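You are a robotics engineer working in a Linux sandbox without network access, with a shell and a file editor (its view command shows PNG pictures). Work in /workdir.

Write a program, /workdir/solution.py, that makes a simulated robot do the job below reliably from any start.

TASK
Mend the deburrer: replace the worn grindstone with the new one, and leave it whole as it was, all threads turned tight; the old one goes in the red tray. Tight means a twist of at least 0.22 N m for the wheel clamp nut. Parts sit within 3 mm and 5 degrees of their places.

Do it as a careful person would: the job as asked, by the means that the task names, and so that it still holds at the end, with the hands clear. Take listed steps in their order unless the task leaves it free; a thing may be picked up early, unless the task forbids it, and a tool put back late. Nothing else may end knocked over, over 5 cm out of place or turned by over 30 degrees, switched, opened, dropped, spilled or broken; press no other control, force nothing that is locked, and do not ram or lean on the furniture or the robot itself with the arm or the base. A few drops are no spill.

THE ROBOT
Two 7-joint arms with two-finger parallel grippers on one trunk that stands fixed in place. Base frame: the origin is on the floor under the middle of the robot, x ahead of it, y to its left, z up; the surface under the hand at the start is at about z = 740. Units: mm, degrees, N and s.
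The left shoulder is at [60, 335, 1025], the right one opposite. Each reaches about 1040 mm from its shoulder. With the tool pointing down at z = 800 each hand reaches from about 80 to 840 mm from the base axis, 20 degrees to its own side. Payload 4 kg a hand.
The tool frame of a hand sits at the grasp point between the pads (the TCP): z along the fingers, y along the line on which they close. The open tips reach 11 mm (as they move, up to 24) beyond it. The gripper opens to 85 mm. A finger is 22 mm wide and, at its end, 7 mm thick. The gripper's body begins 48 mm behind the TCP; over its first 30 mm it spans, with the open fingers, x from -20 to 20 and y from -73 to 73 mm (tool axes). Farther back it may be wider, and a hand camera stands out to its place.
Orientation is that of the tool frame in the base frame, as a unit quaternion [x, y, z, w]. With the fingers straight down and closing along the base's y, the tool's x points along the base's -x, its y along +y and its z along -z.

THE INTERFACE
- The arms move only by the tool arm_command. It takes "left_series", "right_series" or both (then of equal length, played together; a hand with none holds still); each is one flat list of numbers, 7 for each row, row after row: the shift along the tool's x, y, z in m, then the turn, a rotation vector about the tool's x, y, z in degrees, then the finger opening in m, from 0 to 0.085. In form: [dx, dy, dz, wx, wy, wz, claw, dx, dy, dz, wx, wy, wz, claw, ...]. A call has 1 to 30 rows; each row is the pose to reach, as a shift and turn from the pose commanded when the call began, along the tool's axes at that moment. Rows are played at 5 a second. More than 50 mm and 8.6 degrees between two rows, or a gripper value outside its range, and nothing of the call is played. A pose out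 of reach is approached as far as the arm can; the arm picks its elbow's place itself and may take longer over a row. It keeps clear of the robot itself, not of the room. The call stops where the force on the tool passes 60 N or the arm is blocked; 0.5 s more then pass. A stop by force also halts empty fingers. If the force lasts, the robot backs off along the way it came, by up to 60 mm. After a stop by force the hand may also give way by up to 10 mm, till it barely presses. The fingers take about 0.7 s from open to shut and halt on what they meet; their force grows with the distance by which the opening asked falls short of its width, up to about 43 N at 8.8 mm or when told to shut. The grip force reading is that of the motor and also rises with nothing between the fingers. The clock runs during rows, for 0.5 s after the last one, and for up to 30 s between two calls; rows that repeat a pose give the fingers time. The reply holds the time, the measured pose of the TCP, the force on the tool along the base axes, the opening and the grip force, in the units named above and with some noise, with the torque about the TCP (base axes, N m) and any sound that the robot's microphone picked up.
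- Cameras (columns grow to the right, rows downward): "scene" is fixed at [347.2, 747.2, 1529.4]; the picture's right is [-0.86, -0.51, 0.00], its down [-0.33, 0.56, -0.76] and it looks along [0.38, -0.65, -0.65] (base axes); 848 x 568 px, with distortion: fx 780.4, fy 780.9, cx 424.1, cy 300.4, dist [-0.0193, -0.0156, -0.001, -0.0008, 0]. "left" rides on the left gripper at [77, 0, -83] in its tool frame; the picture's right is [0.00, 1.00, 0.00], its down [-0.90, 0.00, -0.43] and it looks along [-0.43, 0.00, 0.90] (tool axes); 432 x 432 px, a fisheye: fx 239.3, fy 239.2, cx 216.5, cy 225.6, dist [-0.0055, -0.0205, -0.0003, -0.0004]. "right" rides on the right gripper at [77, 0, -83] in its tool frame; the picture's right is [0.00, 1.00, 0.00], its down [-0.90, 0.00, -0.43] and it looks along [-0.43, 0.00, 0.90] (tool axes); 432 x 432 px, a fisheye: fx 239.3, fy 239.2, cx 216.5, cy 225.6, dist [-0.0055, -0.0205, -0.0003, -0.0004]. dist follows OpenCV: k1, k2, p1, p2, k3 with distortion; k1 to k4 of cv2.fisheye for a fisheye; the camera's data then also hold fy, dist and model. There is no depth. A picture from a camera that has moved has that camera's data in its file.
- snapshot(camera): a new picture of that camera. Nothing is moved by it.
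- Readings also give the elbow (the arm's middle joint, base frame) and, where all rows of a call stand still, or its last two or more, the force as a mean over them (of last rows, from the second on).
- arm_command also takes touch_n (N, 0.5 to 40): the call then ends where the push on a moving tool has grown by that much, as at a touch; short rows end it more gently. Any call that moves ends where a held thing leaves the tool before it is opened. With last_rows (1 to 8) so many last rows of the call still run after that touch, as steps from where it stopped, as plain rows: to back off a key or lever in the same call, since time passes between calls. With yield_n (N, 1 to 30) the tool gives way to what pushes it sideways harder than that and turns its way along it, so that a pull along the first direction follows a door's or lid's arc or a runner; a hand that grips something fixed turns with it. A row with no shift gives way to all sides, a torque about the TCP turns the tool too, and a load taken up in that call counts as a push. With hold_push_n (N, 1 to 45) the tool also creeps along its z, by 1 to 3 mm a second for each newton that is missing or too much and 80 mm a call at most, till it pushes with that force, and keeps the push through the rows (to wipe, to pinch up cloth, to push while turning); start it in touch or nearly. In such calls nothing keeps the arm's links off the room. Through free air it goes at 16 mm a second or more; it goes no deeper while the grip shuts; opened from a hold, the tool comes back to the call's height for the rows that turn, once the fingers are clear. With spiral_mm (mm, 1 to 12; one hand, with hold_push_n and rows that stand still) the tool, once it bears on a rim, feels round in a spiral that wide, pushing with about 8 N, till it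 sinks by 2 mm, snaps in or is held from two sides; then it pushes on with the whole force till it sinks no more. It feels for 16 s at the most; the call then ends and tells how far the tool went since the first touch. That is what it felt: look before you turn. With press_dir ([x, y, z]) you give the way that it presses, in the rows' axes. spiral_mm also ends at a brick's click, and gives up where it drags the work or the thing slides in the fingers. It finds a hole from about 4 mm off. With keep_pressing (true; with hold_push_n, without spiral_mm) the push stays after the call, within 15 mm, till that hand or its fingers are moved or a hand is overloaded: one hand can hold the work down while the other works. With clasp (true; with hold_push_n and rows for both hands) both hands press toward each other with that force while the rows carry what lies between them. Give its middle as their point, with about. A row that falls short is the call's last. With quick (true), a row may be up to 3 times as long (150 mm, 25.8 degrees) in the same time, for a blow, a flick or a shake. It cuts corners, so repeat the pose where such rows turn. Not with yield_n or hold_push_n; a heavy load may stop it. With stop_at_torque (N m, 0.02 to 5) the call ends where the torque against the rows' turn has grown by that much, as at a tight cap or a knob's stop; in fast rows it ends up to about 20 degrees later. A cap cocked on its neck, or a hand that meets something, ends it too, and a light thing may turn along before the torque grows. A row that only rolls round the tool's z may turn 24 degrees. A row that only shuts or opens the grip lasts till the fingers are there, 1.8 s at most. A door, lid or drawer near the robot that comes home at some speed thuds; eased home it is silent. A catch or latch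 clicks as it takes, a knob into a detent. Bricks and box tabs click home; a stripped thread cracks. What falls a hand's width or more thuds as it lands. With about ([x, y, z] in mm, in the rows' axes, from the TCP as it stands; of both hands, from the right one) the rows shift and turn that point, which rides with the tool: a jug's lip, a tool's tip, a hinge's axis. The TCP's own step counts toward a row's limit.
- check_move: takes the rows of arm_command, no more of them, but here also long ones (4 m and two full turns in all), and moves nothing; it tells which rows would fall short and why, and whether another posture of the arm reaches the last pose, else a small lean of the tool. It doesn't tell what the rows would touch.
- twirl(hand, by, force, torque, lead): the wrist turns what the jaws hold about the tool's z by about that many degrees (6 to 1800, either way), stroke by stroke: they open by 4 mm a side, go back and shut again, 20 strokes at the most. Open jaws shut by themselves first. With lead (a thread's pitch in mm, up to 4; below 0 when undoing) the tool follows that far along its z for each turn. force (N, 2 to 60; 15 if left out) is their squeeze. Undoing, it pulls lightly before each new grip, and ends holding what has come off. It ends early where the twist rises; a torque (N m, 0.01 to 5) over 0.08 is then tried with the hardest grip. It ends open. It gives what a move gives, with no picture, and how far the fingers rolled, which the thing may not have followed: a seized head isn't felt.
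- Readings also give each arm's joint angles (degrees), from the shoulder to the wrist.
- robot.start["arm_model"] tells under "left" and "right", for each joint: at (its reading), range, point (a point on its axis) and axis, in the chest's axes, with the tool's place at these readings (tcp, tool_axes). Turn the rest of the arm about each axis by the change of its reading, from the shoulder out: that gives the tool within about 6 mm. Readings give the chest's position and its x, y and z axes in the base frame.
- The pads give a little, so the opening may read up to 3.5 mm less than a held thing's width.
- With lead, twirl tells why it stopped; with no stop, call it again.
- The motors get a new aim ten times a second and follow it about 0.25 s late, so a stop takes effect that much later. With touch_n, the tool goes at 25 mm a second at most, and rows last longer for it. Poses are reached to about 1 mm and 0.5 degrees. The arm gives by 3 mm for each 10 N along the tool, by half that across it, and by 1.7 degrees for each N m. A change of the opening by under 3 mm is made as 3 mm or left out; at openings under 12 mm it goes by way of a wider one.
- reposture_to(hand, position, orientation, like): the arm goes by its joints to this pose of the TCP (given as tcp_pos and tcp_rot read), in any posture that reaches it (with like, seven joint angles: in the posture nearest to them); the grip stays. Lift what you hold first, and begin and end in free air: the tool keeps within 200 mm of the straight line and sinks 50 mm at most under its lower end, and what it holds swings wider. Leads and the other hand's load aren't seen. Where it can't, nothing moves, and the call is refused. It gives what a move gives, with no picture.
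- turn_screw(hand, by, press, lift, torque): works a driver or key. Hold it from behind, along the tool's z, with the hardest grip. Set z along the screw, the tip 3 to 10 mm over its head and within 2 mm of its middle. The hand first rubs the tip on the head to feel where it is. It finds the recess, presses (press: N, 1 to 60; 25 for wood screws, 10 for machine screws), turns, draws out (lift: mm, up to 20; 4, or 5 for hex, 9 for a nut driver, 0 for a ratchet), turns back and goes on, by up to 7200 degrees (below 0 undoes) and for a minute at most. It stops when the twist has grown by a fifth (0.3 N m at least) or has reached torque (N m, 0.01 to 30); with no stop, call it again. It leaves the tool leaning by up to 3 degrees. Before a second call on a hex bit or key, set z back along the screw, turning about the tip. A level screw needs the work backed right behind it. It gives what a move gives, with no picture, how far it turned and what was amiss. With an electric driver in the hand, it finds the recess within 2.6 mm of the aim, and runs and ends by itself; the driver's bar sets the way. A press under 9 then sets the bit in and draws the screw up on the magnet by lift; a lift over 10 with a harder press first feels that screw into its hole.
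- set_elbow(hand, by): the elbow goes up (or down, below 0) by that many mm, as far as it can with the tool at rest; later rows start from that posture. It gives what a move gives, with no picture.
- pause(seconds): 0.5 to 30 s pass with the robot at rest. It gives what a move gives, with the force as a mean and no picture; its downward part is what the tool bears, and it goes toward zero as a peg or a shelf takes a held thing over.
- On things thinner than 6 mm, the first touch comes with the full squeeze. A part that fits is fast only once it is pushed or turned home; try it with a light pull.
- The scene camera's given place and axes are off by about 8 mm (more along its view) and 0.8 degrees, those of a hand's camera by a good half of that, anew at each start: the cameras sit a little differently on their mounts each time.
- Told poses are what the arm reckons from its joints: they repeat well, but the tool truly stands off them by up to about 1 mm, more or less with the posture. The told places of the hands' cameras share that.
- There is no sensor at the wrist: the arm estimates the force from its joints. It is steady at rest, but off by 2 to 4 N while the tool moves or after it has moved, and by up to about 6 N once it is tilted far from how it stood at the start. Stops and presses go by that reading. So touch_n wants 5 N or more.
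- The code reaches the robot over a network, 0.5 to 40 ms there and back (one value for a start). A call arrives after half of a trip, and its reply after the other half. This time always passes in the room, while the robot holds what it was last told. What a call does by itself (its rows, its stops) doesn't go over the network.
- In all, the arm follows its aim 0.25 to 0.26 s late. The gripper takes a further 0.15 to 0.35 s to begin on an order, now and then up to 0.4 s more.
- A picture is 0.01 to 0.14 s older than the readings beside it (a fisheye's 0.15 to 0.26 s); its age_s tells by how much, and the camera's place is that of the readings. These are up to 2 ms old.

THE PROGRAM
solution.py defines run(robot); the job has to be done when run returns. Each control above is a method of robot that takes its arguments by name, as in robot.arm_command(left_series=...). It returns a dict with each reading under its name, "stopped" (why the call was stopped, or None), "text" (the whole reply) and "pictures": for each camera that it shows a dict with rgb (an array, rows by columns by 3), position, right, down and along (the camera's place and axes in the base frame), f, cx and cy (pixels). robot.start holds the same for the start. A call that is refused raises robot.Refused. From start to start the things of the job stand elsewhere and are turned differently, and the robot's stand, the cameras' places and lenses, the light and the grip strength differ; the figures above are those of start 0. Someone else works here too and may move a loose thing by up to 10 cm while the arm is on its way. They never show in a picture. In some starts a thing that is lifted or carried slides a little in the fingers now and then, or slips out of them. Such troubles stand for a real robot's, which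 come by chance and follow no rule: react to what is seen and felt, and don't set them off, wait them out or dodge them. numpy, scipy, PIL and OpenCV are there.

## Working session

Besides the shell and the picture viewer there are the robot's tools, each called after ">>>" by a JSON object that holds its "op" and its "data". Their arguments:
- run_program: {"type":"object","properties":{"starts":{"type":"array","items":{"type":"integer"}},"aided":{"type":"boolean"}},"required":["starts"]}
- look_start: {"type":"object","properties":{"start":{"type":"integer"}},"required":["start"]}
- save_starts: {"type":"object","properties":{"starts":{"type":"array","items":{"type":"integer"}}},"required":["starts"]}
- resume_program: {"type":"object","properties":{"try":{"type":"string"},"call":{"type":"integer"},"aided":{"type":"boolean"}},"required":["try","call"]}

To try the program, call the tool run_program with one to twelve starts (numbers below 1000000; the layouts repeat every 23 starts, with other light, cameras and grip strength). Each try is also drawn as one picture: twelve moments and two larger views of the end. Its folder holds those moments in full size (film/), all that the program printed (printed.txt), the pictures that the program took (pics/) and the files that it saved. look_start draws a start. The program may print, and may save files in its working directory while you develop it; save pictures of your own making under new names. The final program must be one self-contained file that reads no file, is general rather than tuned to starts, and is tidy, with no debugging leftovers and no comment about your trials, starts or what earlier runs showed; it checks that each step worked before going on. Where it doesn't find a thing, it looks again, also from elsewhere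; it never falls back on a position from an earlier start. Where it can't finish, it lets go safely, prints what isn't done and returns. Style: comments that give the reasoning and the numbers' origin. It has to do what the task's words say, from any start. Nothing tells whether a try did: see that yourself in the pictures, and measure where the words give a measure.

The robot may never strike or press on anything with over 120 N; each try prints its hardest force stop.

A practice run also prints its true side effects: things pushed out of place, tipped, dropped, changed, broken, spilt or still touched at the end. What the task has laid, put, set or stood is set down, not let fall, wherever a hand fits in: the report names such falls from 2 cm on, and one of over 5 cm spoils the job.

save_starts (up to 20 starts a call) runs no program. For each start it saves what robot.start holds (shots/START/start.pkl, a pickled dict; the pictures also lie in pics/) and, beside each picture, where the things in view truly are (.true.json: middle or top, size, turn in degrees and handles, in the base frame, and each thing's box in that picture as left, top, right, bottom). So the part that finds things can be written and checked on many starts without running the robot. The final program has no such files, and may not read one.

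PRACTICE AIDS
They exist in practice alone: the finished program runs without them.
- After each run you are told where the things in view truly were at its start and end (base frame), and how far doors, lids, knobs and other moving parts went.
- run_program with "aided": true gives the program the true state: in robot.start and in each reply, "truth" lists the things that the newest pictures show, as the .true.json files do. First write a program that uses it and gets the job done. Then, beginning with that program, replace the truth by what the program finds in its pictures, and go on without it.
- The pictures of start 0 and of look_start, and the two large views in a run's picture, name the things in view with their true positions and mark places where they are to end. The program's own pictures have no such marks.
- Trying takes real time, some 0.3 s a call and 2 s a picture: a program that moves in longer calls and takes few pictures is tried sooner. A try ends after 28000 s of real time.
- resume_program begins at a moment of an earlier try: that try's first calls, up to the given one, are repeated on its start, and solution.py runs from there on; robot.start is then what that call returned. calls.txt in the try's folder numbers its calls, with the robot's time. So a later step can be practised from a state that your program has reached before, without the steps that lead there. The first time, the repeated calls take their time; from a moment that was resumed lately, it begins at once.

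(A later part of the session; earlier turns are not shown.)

View /workdir/pics/m.png

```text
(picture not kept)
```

```bash
cd /workdir; cat > motion.py <<'E'
import numpy as np
import cv2
from scipy.spatial.transform import Rotation as Rot

DOWN = Rot.from_quat([0, 1, 0, 0])
UP = np.array([0.0, 0.0, 1.0])
WRIST = 309.5
REACH = 730.0


def attitude(yaw, lean=0.0):
    return Rot.from_euler("ZY", [yaw, -lean], degrees=True) * DOWN


def at(xy, z):
    return np.array([xy[0], xy[1], z], float)


class Hand:
    def __init__(self, robot, side):
        self.robot, self.side = robot, side
        self.sign = 1 if side == "left" else -1
        self.shoulder = np.array([60.0, 335.0 * self.sign, 1025.0])
        self.opening = 85.0
        self.reply = robot.start
        self.adopt()

    def read(self, name):
        return self.reply[f"{self.side}_{name}"]

    def measured(self):
        return np.array(self.read("tcp_pos"), float), Rot.from_quat(self.read("tcp_rot"))

    def bearing(self, xy):
        return np.degrees(np.arctan2(xy[1] - self.shoulder[1], xy[0] - self.shoulder[0]))

    def adopt(self):
        self.pos, self.rot = self.measured()
        yaw, pitch, _ = (self.rot * DOWN.inv()).as_euler("ZYX", degrees=True)
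        rough = self.bearing(self.pos) + self.sign * (180 - self.read("joint angles")[6])
        self.yaw, self.lean = yaw + 360 * round((rough - yaw) / 360), -pitch

    def reaches(self, pos, yaw=0.0, lean=0.0):
        wrist = pos - attitude(yaw, lean).apply([0, 0, WRIST])
        return np.linalg.norm(wrist - self.shoulder) <= REACH

    def go(self, pos=None, yaw=None, lean=None, opening=None, step=35.0, rest=0, **options):
        goal = np.r_[self.pos if pos is None else pos, self.yaw if yaw is None else yaw,
                     self.lean if lean is None else lean]
        if opening is not None:
            self.opening = opening
        while True:
            begin = np.r_[self.pos, self.yaw, self.lean]
            way = goal - begin
            count = int(max(1, np.ceil(np.linalg.norm(way[:3]) / step), np.ceil(np.hypot(*way[3:]) / 7.5)))
            now = min(count, 20)
            rows = []
            for i in list(range(1, now + 1)) + [now] * (rest if now == count else 0):
                pose = begin + way * i / count
                turn = self.rot.inv() * attitude(*pose[3:])
                rows += [*self.rot.inv().apply(pose[:3] - self.pos) / 1000,
                         *turn.as_rotvec(degrees=True), self.opening / 1000]
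            self.reply = self.robot.arm_command(**{self.side + "_series": [float(v) for v in rows]}, **options)
            self.pos, self.yaw, self.lean = pose[:3], pose[3], pose[4]
            self.rot = attitude(self.yaw, self.lean)
            pos, rot = self.measured()
            astray = np.linalg.norm(pos - self.pos) > 3 or np.degrees((rot.inv() * self.rot).magnitude()) > 2
            if self.reply["stopped"] or astray or "hold_push_n" in options:
                self.adopt()
                return False
            if now == count:
                return True

    def settle(self, pos, yaw=None, lean=None):
        self.go(pos, yaw, lean, rest=1)
        for _ in range(3):
            now, rot = self.measured()
            if np.linalg.norm((now - self.pos)[:2]) < 0.45 and np.degrees((rot.inv() * self.rot).magnitude()) < 0.35:
                break
            goal = self.pos, self.yaw, self.lean
            self.pos = self.pos + 0.7 * (now - self.pos)
            self.rot = self.rot * Rot.from_rotvec(0.7 * (self.rot.inv() * rot).as_rotvec())
            self.go(*goal, rest=1)

    def look(self):
        self.robot.pause(seconds=0.5)
        self.reply = self.robot.snapshot(camera=self.side)
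        return self.reply

    def twirl(self, **how):
        self.reply = self.robot.twirl(hand=self.side, **how)
        self.adopt()
        return self.reply
E
cat > dev_tail.py <<'E'


# ---- development wrapper: logs every call
import pickle as _pickle
class _Proxy:
    def __init__(s, robot):
        s._r = robot; s.start = robot.start; s.Refused = robot.Refused; s.log = []; s.n = 0; s.lines = []
    def __getattr__(s, name):
        f = getattr(s._r, name)
        def g(**kw):
            rep = f(**kw); s.n += 1
            side = kw.get('hand') or kw.get('camera') or ('left' if 'left_series' in kw else 'right' if 'right_series' in kw else None)
            s.log.append((s.n, name, kw, {k: v for k, v in rep.items() if k not in ('text',)}))
            if side in ('left', 'right') and name != 'check_move' and side + '_tcp_pos' in rep:
                e = (Rot.from_quat(rep[side + '_tcp_rot']) * DOWN.inv()).as_euler('ZYX', degrees=True)
                opt = {k: v for k, v in kw.items() if 'series' not in k and k not in ('hand', 'camera')}
                tr = ' '.join(f"{t['name'][:12]}{[round(x) for x in t['centre']]}y{t['yaw']:.0f}t{t['tilt']}" for t in rep.get('truth', []) if 'centre' in t and 'leaflet' not in t['name'])
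                extra = [l for l in rep['text'].split('\n') if not l.startswith(('left_', 'right_', 'chest', 'clock', 'right joints', 'left joints', 'taken'))]
                s.lines.append(f"{s.n} {rep['clock']} {name[:5]} {side[0]} {rep[side+'_tcp_pos']} {np.round(e,1).tolist()} F{rep[side+'_force']} w{rep[side+'_width']} g{rep[side+'_finger_force']} j7={rep[side+'_joint angles'][6]} {opt or ''} {extra or ''} | {tr}")
            return rep
        return g
_run = run
def run(robot):
    p = _Proxy(robot)
    import builtins
    def _print(*a):
        p.lines.append('>> ' + ' '.join(map(str, a))); builtins.print(p.n, *a)
    globals()['print'] = _print
    try:
        _run(p)
    finally:
        open('log.txt', 'w').write('\n'.join(p.lines) + '\n')
        _pickle.dump((p.start, p.log), open('log.pkl', 'wb'))
E
cat > aided.py <<'E'

KNOWN = {}
def run(robot):
    L, R = Hand(robot, 'left'), Hand(robot, 'right')
    def T(name, rep=None):
        for t in (rep or {}).get('truth', []):
            if 'centre' in t: KNOWN[t['name']] = t
        return np.array(KNOWN[name]['centre'])
    def see(h, name):
        return T(name, h.look())
    m = T('wheel hood', robot.start)[:2]
    def away(h):
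        h.go(at(h.pos, max(h.pos[2], 900)))
        h.go(np.array([380, 400 * h.sign, 1000]), h.sign * 30, 0, 85)
    main, other = (L, R) if m[1] > -15 else (R, L)
    for h, o in ((other, main), (main, other)):
        away(o)
        phi = h.bearing(m); u = np.array([np.cos(np.radians(phi)), np.sin(np.radians(phi))])
        for back, z, psi, lean in [(60, 1000, 25, 0), (0, 940, 25, 0), (0, 940, 110, 0), (0, 940, 195, 0), (0, 940, 60, 0), (10, 935, 25, 20), (0, 920, 25, 0)]:
            while not h.reaches(at(m - back * u, z), phi + h.sign * psi, lean): back += 5
            h.go(at(m - back * u, z), phi + h.sign * psi, lean); h.look()
    def pick(h, name, dz, w, yaw, lean=0):
        for k in range(4):
            p = T(name, h.reply)
            z = max(p[2] + dz + 50, 860)
            h.go(at(h.pos, max(h.pos[2], 910))); h.go(at(p, max(z, h.pos[2] - 20)), yaw, lean, 85); p = see(h, name)
            h.go(at(p, p[2] + dz + 40)); p = see(h, name)
            if np.linalg.norm(p[:2] - h.pos[:2]) > 5: print('MOVED', name); continue
            h.go(at(p, p[2] + dz), opening=w + 20, step=12); h.settle(at(p, p[2] + dz)); p = see(h, name)
            if np.linalg.norm(p[:2] - h.pos[:2]) > 5: print('MOVED late', name); continue
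            return
    def carry(h, name, pts):
        for p in pts:
            ok = h.go(p, step=25); q = see(h, name)
            print('carry', name, np.round(q - h.measured()[0], 1), KNOWN[name]['tilt'], KNOWN[name]['yaw'], h.read('width'), ok, h.reply['stopped'])
            if h.read('width') < 15 or not ok:
                robot.snapshot(camera='scene'); print('LOST', name, q, KNOWN[name]['tilt']); return False
        return True
    def put(h, z, w):
        h.go(at(h.pos, z - 4), step=4, touch_n=8)
        if h.pos[2] > z + 2.5:
            print('high', h.pos, z); h.go(rest=3, hold_push_n=10, spiral_mm=4); print('now', h.pos)
        h.go(opening=w + 18, rest=3); h.look(); h.go(h.pos + 50 * UP); h.look()
    h = main
    hp = m + [-190, h.sign * 0 - 190]; npk = m + [-200, 60 if h is R else 0]
    if np.linalg.norm(T('grindstone')[:2] - npk) < 130: npk = m + [-200, 140]
    if h is L: hp, npk = m + [-215, -60], m + [-230, 110]
    for k in range(4):
        pick(h, 'wheel hood', 49, 25, 0); h.go(opening=0, rest=3); h.look()
        p = T('wheel hood')
        if carry(h, 'wheel hood', [at(p, 963 if p[2] > 820 else 850), at(hp, 963 if p[2] > 820 else 850), at(hp, 842)]): put(h, 832, 25); break
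    h.go(at(h.pos, 920))
    pick(h, 'wheel clamp nut', 19, 26, h.bearing(m) + h.sign * 20)
    for k in range(8):
        rep = h.twirl(by=-720, force=30, torque=1.0, lead=-1.5)
        if rep['stopped']: break
    h.opening = 0
    for k in range(4):
        if carry(h, 'wheel clamp nut', [at(h.pos, 905), at(npk, 905), at(npk, 780)]): put(h, 769, 30); break
        pick(h, 'wheel clamp nut', 19, 30, h.yaw); h.go(opening=0, rest=3)
    if h is L: away(L)
    lean = 0 if R.reaches(at(m, 905)) else 15
    for k in range(4):
        pick(R, 'worn grindstone', 16, 56, 0, lean); R.go(opening=0, rest=3); R.look()
        if not carry(R, 'worn grindstone', [at(R.pos, 900), at(T('red tray', R.reply), 900)]): continue
        if carry(R, 'worn grindstone', [at(T('red tray', R.reply), 850), at(T('red tray', R.reply), 782)]): put(R, 770, 56); break
    s = T('grindstone'); h = L if s[1] > m[1] + 60 else main
    if h is L: away(R)
    lean = 0 if h.reaches(at(m, 905)) and h.reaches(at(s, 905)) else 15
    yaw = 270 if abs(s[1] - m[1]) < 165 and abs(s[0] - m[0]) < 100 else h.bearing(s) + h.sign * 25
    if yaw == 270: lean = 0
    for k in range(4):
        pick(h, 'grindstone', 16, 56, yaw, lean); h.go(opening=0, rest=3); h.look()
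        if carry(h, 'grindstone', [at(h.pos, 800), at(h.pos, 900), at(m, 900)]):
            h.settle(at(m - (T('grindstone')[:2] - h.measured()[0][:2]), 892)); h.look(); put(h, 850, 56); break
    if h is not main: away(h)
    h = main
    for k in range(4):
        pick(h, 'wheel clamp nut', 19, 30, h.bearing(m) + h.sign * 35); h.go(opening=0, rest=3); h.look()
        if carry(h, 'wheel clamp nut', [at(h.pos, 800), at(h.pos, 905), at(m, 905)]): break
    h.settle(at(m, 895)); h.look(); h.go(at(m, 878), step=4, touch_n=8)
    if h.pos[2] > 885: print('high', h.pos); h.go(rest=3, hold_push_n=10, spiral_mm=4); print('now', h.pos)
    h.look()
    for k in range(6):
        rep = h.twirl(by=720, force=20, torque=0.45, lead=1.5); h.opening = 46; h.look()
        if rep['stopped']: break
    for k in range(4):
        pick(h, 'wheel hood', 49, 25, 0); h.go(opening=0, rest=3); h.look()
        if carry(h, 'wheel hood', [at(h.pos, 860), at(h.pos, 963), at(m, 963)]):
            h.settle(at(m, 934)); h.look(); put(h, 902, 25); break
    away(h)
E
cat motion.py aided.py dev_tail.py > solution.py; python3 -c "import solution"
```

```text
(no output)
```

>>> {"op": "run_program", "data": {"starts": [1,2,3,6,9,13], "aided": true}}

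```text
start 1: the program crashed; ended at 69 s after 63 calls; force stops 0; side effects: edge hood is still touched; picture: runs/006_start1/film.png
truly, at the start (base frame, mm): grindstone middle [652.0, 229.0, 750.0], turned -43.0 degrees; wheel hood middle [655.0, 10.0, 853.0], turned -90.0 degrees; wheel clamp nut middle [655.0, 10.0, 854.0], turned -90.0 degrees; worn grindstone middle [655.0, 10.0, 834.0], turned -90.0 degrees; red tray top [650.0, -230.0, 744.0], turned -90.0 degrees; red tray middle [650.0, -230.0, 755.0], turned -90.0 degrees
truly, at the end (base frame, mm): grindstone middle [652.0, 229.0, 750.0], turned -43.0 degrees; wheel hood middle [654.0, 10.0, 915.0], turned -90.0 degrees; wheel clamp nut middle [655.0, 10.0, 854.0], turned -90.0 degrees; worn grindstone middle [655.0, 10.0, 834.0], turned -90.0 degrees; red tray top [650.0, -230.0, 744.0], turned -90.0 degrees; red tray middle [650.0, -230.0, 755.0], turned -90.0 degrees; deburrer leaflet middle [1000.0, 231.0, 873.0], turned -93.0 degrees
Traceback (most recent call last):
  File "solution.py", line 214, in run
    _run(p)
    ~~~~^^^
  File "solution.py", line 144, in run
    if carry(h, 'wheel hood', [at(p, 963 if p[2] > 820 else 850), at(hp, 963 if p[2] > 820 else 850), at(hp, 842)]): put(h, 832, 25); break
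       ~~~~~^^^^^^^^^^^^^^^^^^^^^^^^^^^^^^^^^^^^^^^^^^^^^^^^^^^^^^^^^^^^^^^^^^^^^^^^^^^^^^^^^^^^^^^^^^^^^^^^^^^^^^^
  File "solution.py", line 128, in carry
    print('carry', name, np.round(q - h.measured()[0], 1), KNOWN[name]['tilt'], KNOWN[name]['yaw'], h.read('width'), ok, h.reply['stopped'])
                                      ~~~~~~~~~~^^
  File "solution.py", line 32, in measured
    return np.array(self.read("tcp_pos"), float), Rot.from_quat(self.read("tcp_rot"))
                    ~~~~~~~~~^^^^^^^^^^^
  File "solution.py", line 29, in read
    return self.reply[f"{self.side}_{name}"]
           ~~~~~~~~~~^^^^^^^^^^^^^^^^^^^^^^^
KeyError: 'left_tcp_pos'

start 2: the program crashed; ended at 67 s after 63 calls; force stops 0; side effects: edge hood is still touched; picture: runs/006_start2/film.png
truly, at the start (base frame, mm): grindstone middle [488.0, -77.0, 750.0], turned 170.0 degrees; wheel hood middle [655.0, -90.0, 853.0], turned -90.0 degrees; wheel clamp nut middle [655.0, -90.0, 854.0], turned -90.0 degrees; worn grindstone middle [655.0, -90.0, 834.0], turned -90.0 degrees; red tray top [650.0, -330.0, 744.0], turned -90.0 degrees; red tray middle [650.0, -330.0, 755.0], turned -90.0 degrees
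truly, at the end (base frame, mm): grindstone middle [488.0, -77.0, 750.0], turned 170.0 degrees; wheel hood middle [656.0, -90.0, 914.0], turned -90.0 degrees; wheel clamp nut middle [655.0, -90.0, 854.0], turned -90.0 degrees; worn grindstone middle [655.0, -90.0, 834.0], turned -90.0 degrees; red tray top [650.0, -330.0, 744.0], turned -90.0 degrees; red tray middle [650.0, -330.0, 755.0], turned -90.0 degrees; deburrer leaflet middle [929.0, 49.0, 873.0], turned -88.0 degrees
Traceback (most recent call last):
  File "solution.py", line 214, in run
    _run(p)
    ~~~~^^^
  File "solution.py", line 144, in run
    if carry(h, 'wheel hood', [at(p, 963 if p[2] > 820 else 850), at(hp, 963 if p[2] > 820 else 850), at(hp, 842)]): put(h, 832, 25); break
       ~~~~~^^^^^^^^^^^^^^^^^^^^^^^^^^^^^^^^^^^^^^^^^^^^^^^^^^^^^^^^^^^^^^^^^^^^^^^^^^^^^^^^^^^^^^^^^^^^^^^^^^^^^^^
  File "solution.py", line 128, in carry
    print('carry', name, np.round(q - h.measured()[0], 1), KNOWN[name]['tilt'], KNOWN[name]['yaw'], h.read('width'), ok, h.reply['stopped'])
                                      ~~~~~~~~~~^^
  File "solution.py", line 32, in measured
    return np.array(self.read("tcp_pos"), float), Rot.from_quat(self.read("tcp_rot"))
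                    ~~~~~~~~~^^^^^^^^^^^
  File "solution.py", line 29, in read
    return self.reply[f"{self.side}_{name}"]
           ~~~~~~~~~~^^^^^^^^^^^^^^^^^^^^^^^
KeyError: 'right_tcp_pos'

start 3: the program crashed; ended at 77 s after 66 calls; force stops 0; side effects: edge hood is still touched; picture: runs/006_start3/film.png
truly, at the start (base frame, mm): grindstone middle [561.0, 334.0, 750.0], turned -130.0 degrees; wheel hood middle [655.0, 60.0, 853.0], turned -90.0 degrees; wheel clamp nut middle [655.0, 60.0, 854.0], turned -90.0 degrees; worn grindstone middle [655.0, 60.0, 834.0], turned -90.0 degrees; red tray top [650.0, -180.0, 744.0], turned -90.0 degrees; red tray middle [650.0, -180.0, 755.0], turned -90.0 degrees
truly, at the end (base frame, mm): grindstone middle [561.0, 334.0, 750.0], turned -130.0 degrees; wheel hood middle [656.0, 60.0, 914.0], turned -90.0 degrees; wheel clamp nut middle [655.0, 60.0, 854.0], turned -90.0 degrees; worn grindstone middle [655.0, 60.0, 834.0], turned -90.0 degrees; red tray top [650.0, -180.0, 744.0], turned -90.0 degrees; red tray middle [650.0, -180.0, 755.0], turned -90.0 degrees; deburrer leaflet middle [869.0, 197.0, 873.0], turned -74.0 degrees
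Traceback (most recent call last):
  File "solution.py", line 214, in run
    _run(p)
    ~~~~^^^
  File "solution.py", line 144, in run
    if carry(h, 'wheel hood', [at(p, 963 if p[2] > 820 else 850), at(hp, 963 if p[2] > 820 else 850), at(hp, 842)]): put(h, 832, 25); break
       ~~~~~^^^^^^^^^^^^^^^^^^^^^^^^^^^^^^^^^^^^^^^^^^^^^^^^^^^^^^^^^^^^^^^^^^^^^^^^^^^^^^^^^^^^^^^^^^^^^^^^^^^^^^^
  File "solution.py", line 128, in carry
    print('carry', name, np.round(q - h.measured()[0], 1), KNOWN[name]['tilt'], KNOWN[name]['yaw'], h.read('width'), ok, h.reply['stopped'])
                                      ~~~~~~~~~~^^
  File "solution.py", line 32, in measured
    return np.array(self.read("tcp_pos"), float), Rot.from_quat(self.read("tcp_rot"))
                    ~~~~~~~~~^^^^^^^^^^^
  File "solution.py", line 29, in read
    return self.reply[f"{self.side}_{name}"]
           ~~~~~~~~~~^^^^^^^^^^^^^^^^^^^^^^^
KeyError: 'left_tcp_pos'

start 6: the program crashed; ended at 68 s after 63 calls; force stops 0; side effects: edge hood is still touched; picture: runs/006_start6/film.png
truly, at the start (base frame, mm): grindstone middle [478.0, 274.0, 750.0], turned -11.0 degrees; wheel hood middle [555.0, 10.0, 853.0], turned -90.0 degrees; wheel clamp nut middle [555.0, 10.0, 854.0], turned -90.0 degrees; worn grindstone middle [555.0, 10.0, 834.0], turned -90.0 degrees; red tray top [550.0, -230.0, 744.0], turned -90.0 degrees; red tray middle [550.0, -230.0, 755.0], turned -90.0 degrees; deburrer leaflet middle [788.0, 285.0, 873.0], turned -103.0 degrees
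truly, at the end (base frame, mm): grindstone middle [478.0, 274.0, 750.0], turned -11.0 degrees; wheel hood middle [555.0, 11.0, 914.0], turned -90.0 degrees; wheel clamp nut middle [555.0, 10.0, 854.0], turned -90.0 degrees; worn grindstone middle [555.0, 10.0, 834.0], turned -90.0 degrees; red tray top [550.0, -230.0, 744.0], turned -90.0 degrees; red tray middle [550.0, -230.0, 755.0], turned -90.0 degrees; deburrer leaflet middle [788.0, 285.0, 873.0], turned -103.0 degrees
Traceback (most recent call last):
  File "solution.py", line 214, in run
    _run(p)
    ~~~~^^^
  File "solution.py", line 144, in run
    if carry(h, 'wheel hood', [at(p, 963 if p[2] > 820 else 850), at(hp, 963 if p[2] > 820 else 850), at(hp, 842)]): put(h, 832, 25); break
       ~~~~~^^^^^^^^^^^^^^^^^^^^^^^^^^^^^^^^^^^^^^^^^^^^^^^^^^^^^^^^^^^^^^^^^^^^^^^^^^^^^^^^^^^^^^^^^^^^^^^^^^^^^^^
  File "solution.py", line 128, in carry
    print('carry', name, np.round(q - h.measured()[0], 1), KNOWN[name]['tilt'], KNOWN[name]['yaw'], h.read('width'), ok, h.reply['stopped'])
                                      ~~~~~~~~~~^^
  File "solution.py", line 32, in measured
    return np.array(self.read("tcp_pos"), float), Rot.from_quat(self.read("tcp_rot"))
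                    ~~~~~~~~~^^^^^^^^^^^
  File "solution.py", line 29, in read
    return self.reply[f"{self.side}_{name}"]
           ~~~~~~~~~~^^^^^^^^^^^^^^^^^^^^^^^
KeyError: 'left_tcp_pos'

start 9: the program crashed; ended at 69 s after 63 calls; force stops 0; side effects: edge hood is still touched; picture: runs/006_start9/film.png
truly, at the start (base frame, mm): grindstone middle [751.0, 137.0, 750.0], turned 33.0 degrees; wheel hood middle [655.0, -40.0, 853.0], turned -90.0 degrees; wheel clamp nut middle [655.0, -40.0, 854.0], turned -90.0 degrees; worn grindstone middle [655.0, -40.0, 834.0], turned -90.0 degrees; red tray top [650.0, -280.0, 744.0], turned -90.0 degrees; red tray middle [650.0, -280.0, 755.0], turned -90.0 degrees
truly, at the end (base frame, mm): grindstone middle [751.0, 137.0, 750.0], turned 33.0 degrees; wheel hood middle [655.0, -39.0, 915.0], turned -90.0 degrees; wheel clamp nut middle [655.0, -40.0, 854.0], turned -90.0 degrees; worn grindstone middle [655.0, -40.0, 834.0], turned -90.0 degrees; red tray top [650.0, -280.0, 744.0], turned -90.0 degrees; red tray middle [650.0, -280.0, 755.0], turned -90.0 degrees; deburrer leaflet middle [958.0, 202.0, 873.0], turned -85.0 degrees
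Traceback (most recent call last):
  File "solution.py", line 214, in run
    _run(p)
    ~~~~^^^
  File "solution.py", line 144, in run
    if carry(h, 'wheel hood', [at(p, 963 if p[2] > 820 else 850), at(hp, 963 if p[2] > 820 else 850), at(hp, 842)]): put(h, 832, 25); break
       ~~~~~^^^^^^^^^^^^^^^^^^^^^^^^^^^^^^^^^^^^^^^^^^^^^^^^^^^^^^^^^^^^^^^^^^^^^^^^^^^^^^^^^^^^^^^^^^^^^^^^^^^^^^^
  File "solution.py", line 128, in carry
    print('carry', name, np.round(q - h.measured()[0], 1), KNOWN[name]['tilt'], KNOWN[name]['yaw'], h.read('width'), ok, h.reply['stopped'])
                                      ~~~~~~~~~~^^
  File "solution.py", line 32, in measured
    return np.array(self.read("tcp_pos"), float), Rot.from_quat(self.read("tcp_rot"))
                    ~~~~~~~~~^^^^^^^^^^^
  File "solution.py", line 29, in read
    return self.reply[f"{self.side}_{name}"]
           ~~~~~~~~~~^^^^^^^^^^^^^^^^^^^^^^^
KeyError: 'right_tcp_pos'

start 13: the program crashed; ended at 69 s after 63 calls; force stops 0; side effects: edge hood is still touched; picture: runs/006_start13/film.png
truly, at the start (base frame, mm): grindstone middle [572.0, 60.0, 750.0], turned 154.0 degrees; wheel hood middle [605.0, -90.0, 853.0], turned -90.0 degrees; wheel clamp nut middle [605.0, -90.0, 854.0], turned -90.0 degrees; worn grindstone middle [605.0, -90.0, 834.0], turned -90.0 degrees; red tray top [600.0, -330.0, 744.0], turned -90.0 degrees; red tray middle [600.0, -330.0, 755.0], turned -90.0 degrees; deburrer leaflet middle [765.0, 264.0, 873.0], turned -78.0 degrees
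truly, at the end (base frame, mm): grindstone middle [572.0, 60.0, 750.0], turned 154.0 degrees; wheel hood middle [605.0, -91.0, 914.0], turned -90.0 degrees; wheel clamp nut middle [605.0, -90.0, 854.0], turned -90.0 degrees; worn grindstone middle [605.0, -90.0, 834.0], turned -90.0 degrees; red tray top [600.0, -330.0, 744.0], turned -90.0 degrees; red tray middle [600.0, -330.0, 755.0], turned -90.0 degrees; deburrer leaflet middle [765.0, 264.0, 873.0], turned -78.0 degrees
Traceback (most recent call last):
  File "solution.py", line 214, in run
    _run(p)
    ~~~~^^^
  File "solution.py", line 144, in run
    if carry(h, 'wheel hood', [at(p, 963 if p[2] > 820 else 850), at(hp, 963 if p[2] > 820 else 850), at(hp, 842)]): put(h, 832, 25); break
       ~~~~~^^^^^^^^^^^^^^^^^^^^^^^^^^^^^^^^^^^^^^^^^^^^^^^^^^^^^^^^^^^^^^^^^^^^^^^^^^^^^^^^^^^^^^^^^^^^^^^^^^^^^^^
  File "solution.py", line 128, in carry
    print('carry', name, np.round(q - h.measured()[0], 1), KNOWN[name]['tilt'], KNOWN[name]['yaw'], h.read('width'), ok, h.reply['stopped'])
                                      ~~~~~~~~~~^^
  File "solution.py", line 32, in measured
    return np.array(self.read("tcp_pos"), float), Rot.from_quat(self.read("tcp_rot"))
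                    ~~~~~~~~~^^^^^^^^^^^
  File "solution.py", line 29, in read
    return self.reply[f"{self.side}_{name}"]
           ~~~~~~~~~~^^^^^^^^^^^^^^^^^^^^^^^
KeyError: 'right_tcp_pos'
```

```bash
cd /workdir; python3 - <<'E'
s=open('motion.py').read()
s=s.replace("""        self.robot.pause(seconds=0.5)
        self.reply = self.robot.snapshot(camera=self.side)
        return self.reply
""","""        self.reply = self.robot.pause(seconds=0.5)
        shot = self.robot.snapshot(camera=self.side)
        self.reply = {**self.reply, 'truth': shot.get('truth', [])}
        return shot
""")
open('motion.py','w').write(s)
s=open('dev_tail.py').read()
s=s.replace("""            return rep
        return g""","""            elif name == 'snapshot':
                s.lines.append(f"{s.n} snap {side} | " + ' '.join(f"{t['name'][:12]}{[round(x) for x in t['centre']]}y{t['yaw']:.0f}t{t['tilt']}" for t in rep.get('truth', []) if 'centre' in t and 'leaflet' not in t['name']))
            return rep
        return g""").replace("; builtins.print(p.n, *a)","; s = ' '.join(map(str, a)); builtins.print(p.n, s) if not s.startswith(('carry', '.')) else None")
open('dev_tail.py','w').write(s)
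E
cat motion.py aided.py dev_tail.py > solution.py; python3 -c "import solution"; ls runs/006_start3; grep -v snap runs/006_start3/log.txt | cut -d'|' -f1 | cut -c1-170 | head -30
```

```text
calls.txt
film
film.png
log.pkl
log.txt
pics
printed.txt
solution.py
1 1.2 arm_c l [395.4, 233.9, 1111.9] [-0.1, 0.1, -0.0] F[-0.2, -0.4, -0.2] w85.3 g0.0 j7=162.0   
2 3.7 arm_c l [380.2, 399.6, 999.7] [30.1, -0.3, 0.1] F[-1.4, -1.1, -1.3] w85.3 g0.0 j7=161.4   
3 6.8 arm_c r [605.1, 26.3, 1000.9] [8.7, -0.1, 0.3] F[0.2, -0.8, -0.3] w85.3 g0.1 j7=148.0   
6 9.8 arm_c r [638.8, 49.4, 940.0] [8.7, -0.1, 0.2] F[-0.9, -0.8, 1.0] w85.3 g0.0 j7=151.1   
9 13.8 arm_c r [638.0, 49.5, 940.1] [-76.4, -0.2, -0.0] F[-2.7, -0.1, 1.3] w85.3 g0.1 j7=67.3   
12 17.8 arm_c r [638.4, 49.9, 940.7] [-161.4, 0.0, -0.2] F[-1.6, -1.2, 1.1] w85.3 g0.1 j7=-16.5   
15 23.0 arm_c r [639.1, 48.8, 941.4] [-26.2, 0.1, 0.3] F[-1.4, -1.9, 0.5] w85.3 g0.1 j7=117.3   
18 26.6 arm_c r [646.9, 55.0, 935.1] [8.6, -20.1, 0.2] F[0.2, -0.9, 0.1] w85.3 g0.0 j7=133.8   
21 28.9 arm_c r [642.0, 52.5, 920.6] [8.6, 0.1, 0.1] F[-0.5, -0.9, 1.1] w85.3 g0.0 j7=150.6   
24 30.7 arm_c r [641.9, 52.3, 920.2] [8.6, 0.1, 0.0] F[-1.8, -0.9, 0.8] w85.3 g0.1 j7=150.6   
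25 34.5 arm_c r [478.7, -218.7, 967.9] [-15.4, -0.3, 0.0] F[1.1, -1.0, 0.2] w85.3 g0.2 j7=135.6  ['the right upper arm leant on something, up to 38 N', 'stops so far: 1',
26 37.2 arm_c l [600.8, 84.1, 1000.6] [0.1, 0.2, 0.2] F[-2.1, -0.3, -1.0] w85.3 g0.0 j7=148.1  ['stops so far: 1'] 
29 40.2 arm_c l [655.8, 60.5, 941.5] [0.2, -0.2, -0.0] F[1.2, -0.1, -1.2] w85.3 g0.0 j7=149.4  ['stops so far: 1'] 
32 44.3 arm_c l [654.9, 60.0, 941.7] [85.2, -0.1, -0.2] F[-1.1, -1.1, -1.0] w85.3 g0.0 j7=69.8  ['stops so far: 1'] 
35 48.3 arm_c l [655.2, 60.7, 942.1] [170.4, 0.3, -0.0] F[-1.1, 0.1, -0.1] w85.3 g0.1 j7=-10.3  ['stops so far: 1'] 
38 53.5 arm_c l [655.5, 61.4, 941.0] [35.2, -0.1, -0.1] F[-1.3, 0.3, 0.1] w85.3 g0.1 j7=117.0  ['stops so far: 1'] 
41 57.1 arm_c l [646.1, 64.7, 936.0] [0.3, -20.3, -0.2] F[-2.2, -1.3, 0.5] w85.3 g0.0 j7=136.1  ['stops so far: 1'] 
44 60.0 arm_c l [655.9, 60.8, 921.6] [0.3, -0.1, -0.0] F[-1.2, 0.0, -0.8] w85.3 g0.0 j7=150.0  ['stops so far: 1'] 
47 61.8 arm_c l [655.8, 60.7, 921.4] [0.3, -0.1, -0.0] F[-1.3, -0.1, -0.8] w85.3 g0.0 j7=150.0  ['stops so far: 1'] 
48 62.6 arm_c l [655.4, 60.4, 953.2] [0.3, -0.1, -0.0] F[-0.8, -1.1, -0.2] w85.3 g0.0 j7=150.5  ['stops so far: 1'] 
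51 64.4 arm_c l [655.1, 61.3, 943.5] [0.3, -0.1, -0.0] F[-0.3, -0.6, 1.9] w85.3 g0.1 j7=150.3  ['stops so far: 1'] 
54 66.8 arm_c l [655.0, 61.0, 902.9] [0.3, -0.1, -0.0] F[-0.9, -0.1, 0.8] w45.4 g0.1 j7=149.5  ['stops so far: 1'] 
55 67.7 arm_c l [655.1, 60.8, 903.4] [0.3, -0.1, -0.0] F[-0.8, -0.2, 0.8] w45.4 g0.0 j7=149.6  ['stops so far: 1'] 
56 68.7 arm_c l [655.8, 60.3, 902.1] [-0.3, -0.1, 0.0] F[-1.0, -1.0, 0.0] w45.4 g0.1 j7=150.0  ['stops so far: 1'] 
57 69.7 arm_c l [654.3, 60.0, 902.6] [0.3, -0.1, -0.0] F[-1.8, -0.4, -1.8] w45.4 g0.2 j7=149.4  ['stops so far: 1'] 
58 70.7 arm_c l [654.8, 59.8, 902.4] [-0.3, -0.1, 0.0] F[-1.5, 0.7, -0.1] w45.4 g0.2 j7=149.9  ['stops so far: 1'] 
61 73.7 arm_c l [654.8, 59.9, 902.5] [-0.3, -0.1, 0.0] F[-0.8, 0.6, -0.1] w24.1 g32.5 j7=150.0  ['stops so far: 1'] 
64 75.9 arm_c l [655.2, 60.0, 962.5] [-0.2, 0.0, 0.0] F[-1.0, -0.4, -3.2] w24.1 g31.5 j7=151.0  ['stops so far: 1'] 
```

>>> {"op": "run_program", "data": {"starts": [24,25,26,29,32,36], "aided": true}}

```text
start 24: the program ran to its end; ended at 843 s after 367 calls; force stops 1, the hardest at 60 N; side effects: none; picture: runs/007_start24/film.png
truly, at the start (base frame, mm): grindstone middle [652.0, 229.0, 750.0], turned -43.0 degrees; wheel hood middle [655.0, 10.0, 853.0], turned -90.0 degrees; wheel clamp nut middle [655.0, 10.0, 854.0], turned -90.0 degrees; worn grindstone middle [655.0, 10.0, 834.0], turned -90.0 degrees; red tray top [650.0, -230.0, 744.0], turned -90.0 degrees; red tray middle [650.0, -230.0, 755.0], turned -90.0 degrees
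truly, at the end (base frame, mm): grindstone middle [655.0, 11.0, 834.0], turned 124.0 degrees; wheel hood middle [777.0, 18.0, 785.0], turned -103.0 degrees; wheel clamp nut middle [622.0, 40.0, 820.0], turned -130.0 degrees; worn grindstone middle [651.0, -230.0, 754.0], turned -92.0 degrees; red tray top [650.0, -230.0, 744.0], turned -90.0 degrees; red tray middle [650.0, -230.0, 755.0], turned -90.0 degrees
103 LOST wheel clamp nut [655.  10. 863.] 0
119 LOST wheel clamp nut [655.  10. 886.] 1
137 LOST wheel clamp nut [654.  10. 886.] 1
155 LOST wheel clamp nut [654.  11. 886.] 1
232 high [654.6   9.  884. ] 850
233 now [655.    9.6 850.5]
257 LOST wheel clamp nut [606.  73. 820.] 1
278 LOST wheel clamp nut [596.  82. 820.] 0
296 LOST wheel clamp nut [599.  82. 820.] 0
317 LOST wheel clamp nut [603.  82. 820.] 0
358 high [655.5   9.6 931.8] 902
359 now [658.9  17.9 931.4]

start 25: the program ran to its end; ended at 731 s after 280 calls; force stops 0; side effects: none; picture: runs/007_start25/film.png
truly, at the start (base frame, mm): grindstone middle [488.0, -77.0, 750.0], turned 170.0 degrees; wheel hood middle [655.0, -90.0, 853.0], turned -90.0 degrees; worn grindstone middle [655.0, -90.0, 834.0], turned -90.0 degrees; red tray top [650.0, -330.0, 744.0], turned -90.0 degrees
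truly, at the end (base frame, mm): grindstone middle [655.0, -91.0, 834.0], turned 169.0 degrees; wheel hood middle [656.0, -90.0, 853.0], turned -90.0 degrees; wheel clamp nut middle [655.0, -90.0, 854.0], turned 72.0 degrees; worn grindstone middle [649.0, -330.0, 754.0], turned -90.0 degrees; red tray top [650.0, -330.0, 744.0], turned -90.0 degrees; red tray middle [650.0, -330.0, 755.0], turned -90.0 degrees
155 MOVED grindstone
186 high [655.5 -89.7 866.9] 850
187 now [655.  -90.6 849.8]

start 26: the program ran to its end; ended at 669 s after 269 calls; force stops 0; side effects: none; picture: runs/007_start26/film.png
truly, at the start (base frame, mm): grindstone middle [561.0, 334.0, 750.0], turned -130.0 degrees; wheel hood middle [655.0, 60.0, 853.0], turned -90.0 degrees; wheel clamp nut middle [655.0, 60.0, 854.0], turned -90.0 degrees; worn grindstone middle [655.0, 60.0, 834.0], turned -90.0 degrees; red tray top [650.0, -180.0, 744.0], turned -90.0 degrees; red tray middle [650.0, -180.0, 755.0], turned -90.0 degrees
truly, at the end (base frame, mm): grindstone middle [655.0, 60.0, 834.0], turned -130.0 degrees; wheel hood middle [655.0, 59.0, 853.0], turned -90.0 degrees; wheel clamp nut middle [655.0, 60.0, 854.0], turned -100.0 degrees; worn grindstone middle [650.0, -180.0, 754.0], turned -90.0 degrees; red tray top [650.0, -180.0, 744.0], turned -90.0 degrees; red tray middle [650.0, -180.0, 755.0], turned -90.0 degrees

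start 29: the program ran to its end; ended at 602 s after 319 calls; force stops 0; side effects: none; picture: runs/007_start29/film.png
truly, at the start (base frame, mm): grindstone middle [478.0, 274.0, 750.0], turned -11.0 degrees; wheel hood middle [555.0, 10.0, 853.0], turned -90.0 degrees; wheel clamp nut middle [555.0, 10.0, 854.0], turned -90.0 degrees; worn grindstone middle [555.0, 10.0, 834.0], turned -90.0 degrees; red tray top [550.0, -230.0, 744.0], turned -90.0 degrees; deburrer leaflet middle [788.0, 285.0, 873.0], turned -103.0 degrees; red tray middle [550.0, -230.0, 755.0], turned -90.0 degrees
truly, at the end (base frame, mm): grindstone middle [555.0, 10.0, 834.0], turned -12.0 degrees; wheel hood middle [555.0, 10.0, 853.0], turned -91.0 degrees; wheel clamp nut middle [450.0, -104.0, 750.0], turned 174.0 degrees; worn grindstone middle [551.0, -231.0, 754.0], turned -90.0 degrees; red tray top [550.0, -230.0, 744.0], turned -90.0 degrees; red tray middle [550.0, -230.0, 755.0], turned -90.0 degrees
98 LOST wheel clamp nut [555.  10. 863.] 0
115 LOST wheel clamp nut [556.  11. 881.] 1
132 LOST wheel clamp nut [556.  11. 882.] 1
157 high [324.8 120.  776.5] 769
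158 now [326.  118.7 776.4]
268 high [555.4   9.3 893.8]
269 now [553.1   8.2 891.8]
281 MOVED wheel hood

start 32: the program ran to its end; ended at 673 s after 271 calls; force stops 0; side effects: none; picture: runs/007_start32/film.png
truly, at the start (base frame, mm): grindstone middle [751.0, 137.0, 750.0], turned 33.0 degrees; wheel hood middle [655.0, -40.0, 853.0], turned -90.0 degrees; wheel clamp nut middle [655.0, -40.0, 854.0], turned -90.0 degrees; worn grindstone middle [655.0, -40.0, 834.0], turned -90.0 degrees; red tray top [650.0, -280.0, 744.0], turned -90.0 degrees; red tray middle [650.0, -280.0, 755.0], turned -90.0 degrees
truly, at the end (base frame, mm): grindstone middle [655.0, -40.0, 834.0], turned 33.0 degrees; wheel hood middle [655.0, -40.0, 853.0], turned -90.0 degrees; wheel clamp nut middle [655.0, -40.0, 854.0], turned 75.0 degrees; worn grindstone middle [651.0, -280.0, 754.0], turned -90.0 degrees; red tray top [650.0, -280.0, 744.0], turned -90.0 degrees; red tray middle [650.0, -280.0, 755.0], turned -90.0 degrees

start 36: the program ran to its end; ended at 853 s after 438 calls; force stops 22, the hardest at 77 N; side effects: edge wheel old was dropped, not set down; picture: runs/007_start36/film.png
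truly, at the start (base frame, mm): grindstone middle [572.0, 60.0, 750.0], turned 154.0 degrees; wheel hood middle [605.0, -90.0, 853.0], turned -90.0 degrees; wheel clamp nut middle [605.0, -90.0, 854.0], turned -90.0 degrees; worn grindstone middle [605.0, -90.0, 834.0], turned -90.0 degrees; red tray top [600.0, -330.0, 744.0], turned -90.0 degrees; red tray middle [600.0, -330.0, 755.0], turned -90.0 degrees
truly, at the end (base frame, mm): grindstone middle [604.0, -90.0, 834.0], turned 157.0 degrees; wheel hood middle [723.0, -54.0, 781.0], turned -165.0 degrees; wheel clamp nut middle [605.0, -90.0, 854.0], turned 84.0 degrees; worn grindstone middle [599.0, -223.0, 750.0], turned -91.0 degrees; red tray top [600.0, -330.0, 744.0], turned -90.0 degrees; red tray middle [600.0, -330.0, 755.0], turned -90.0 degrees; deburrer leaflet middle [765.0, 264.0, 873.0], turned -78.0 degrees
70 LOST wheel hood [ 446. -230.  783.] 0
162 LOST worn grindstone [ 599. -223.  750.] 0
173 MOVED late worn grindstone
184 MOVED late worn grindstone
195 MOVED late worn grindstone
206 MOVED late worn grindstone
213 LOST worn grindstone [ 599. -223.  750.] 0
224 MOVED late worn grindstone
235 MOVED late worn grindstone
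242 MOVED worn grindstone
253 MOVED late worn grindstone
260 LOST worn grindstone [ 599. -223.  750.] 0
271 MOVED late worn grindstone
282 MOVED late worn grindstone
293 MOVED late worn grindstone
304 MOVED late worn grindstone
311 LOST worn grindstone [ 599. -223.  750.] 0
344 high [604.8 -90.4 866.6] 850
345 now [603.6 -90.6 849.6]
429 high [605.8 -89.7 928. ] 902
430 now [606.4 -90.9 927. ]
```

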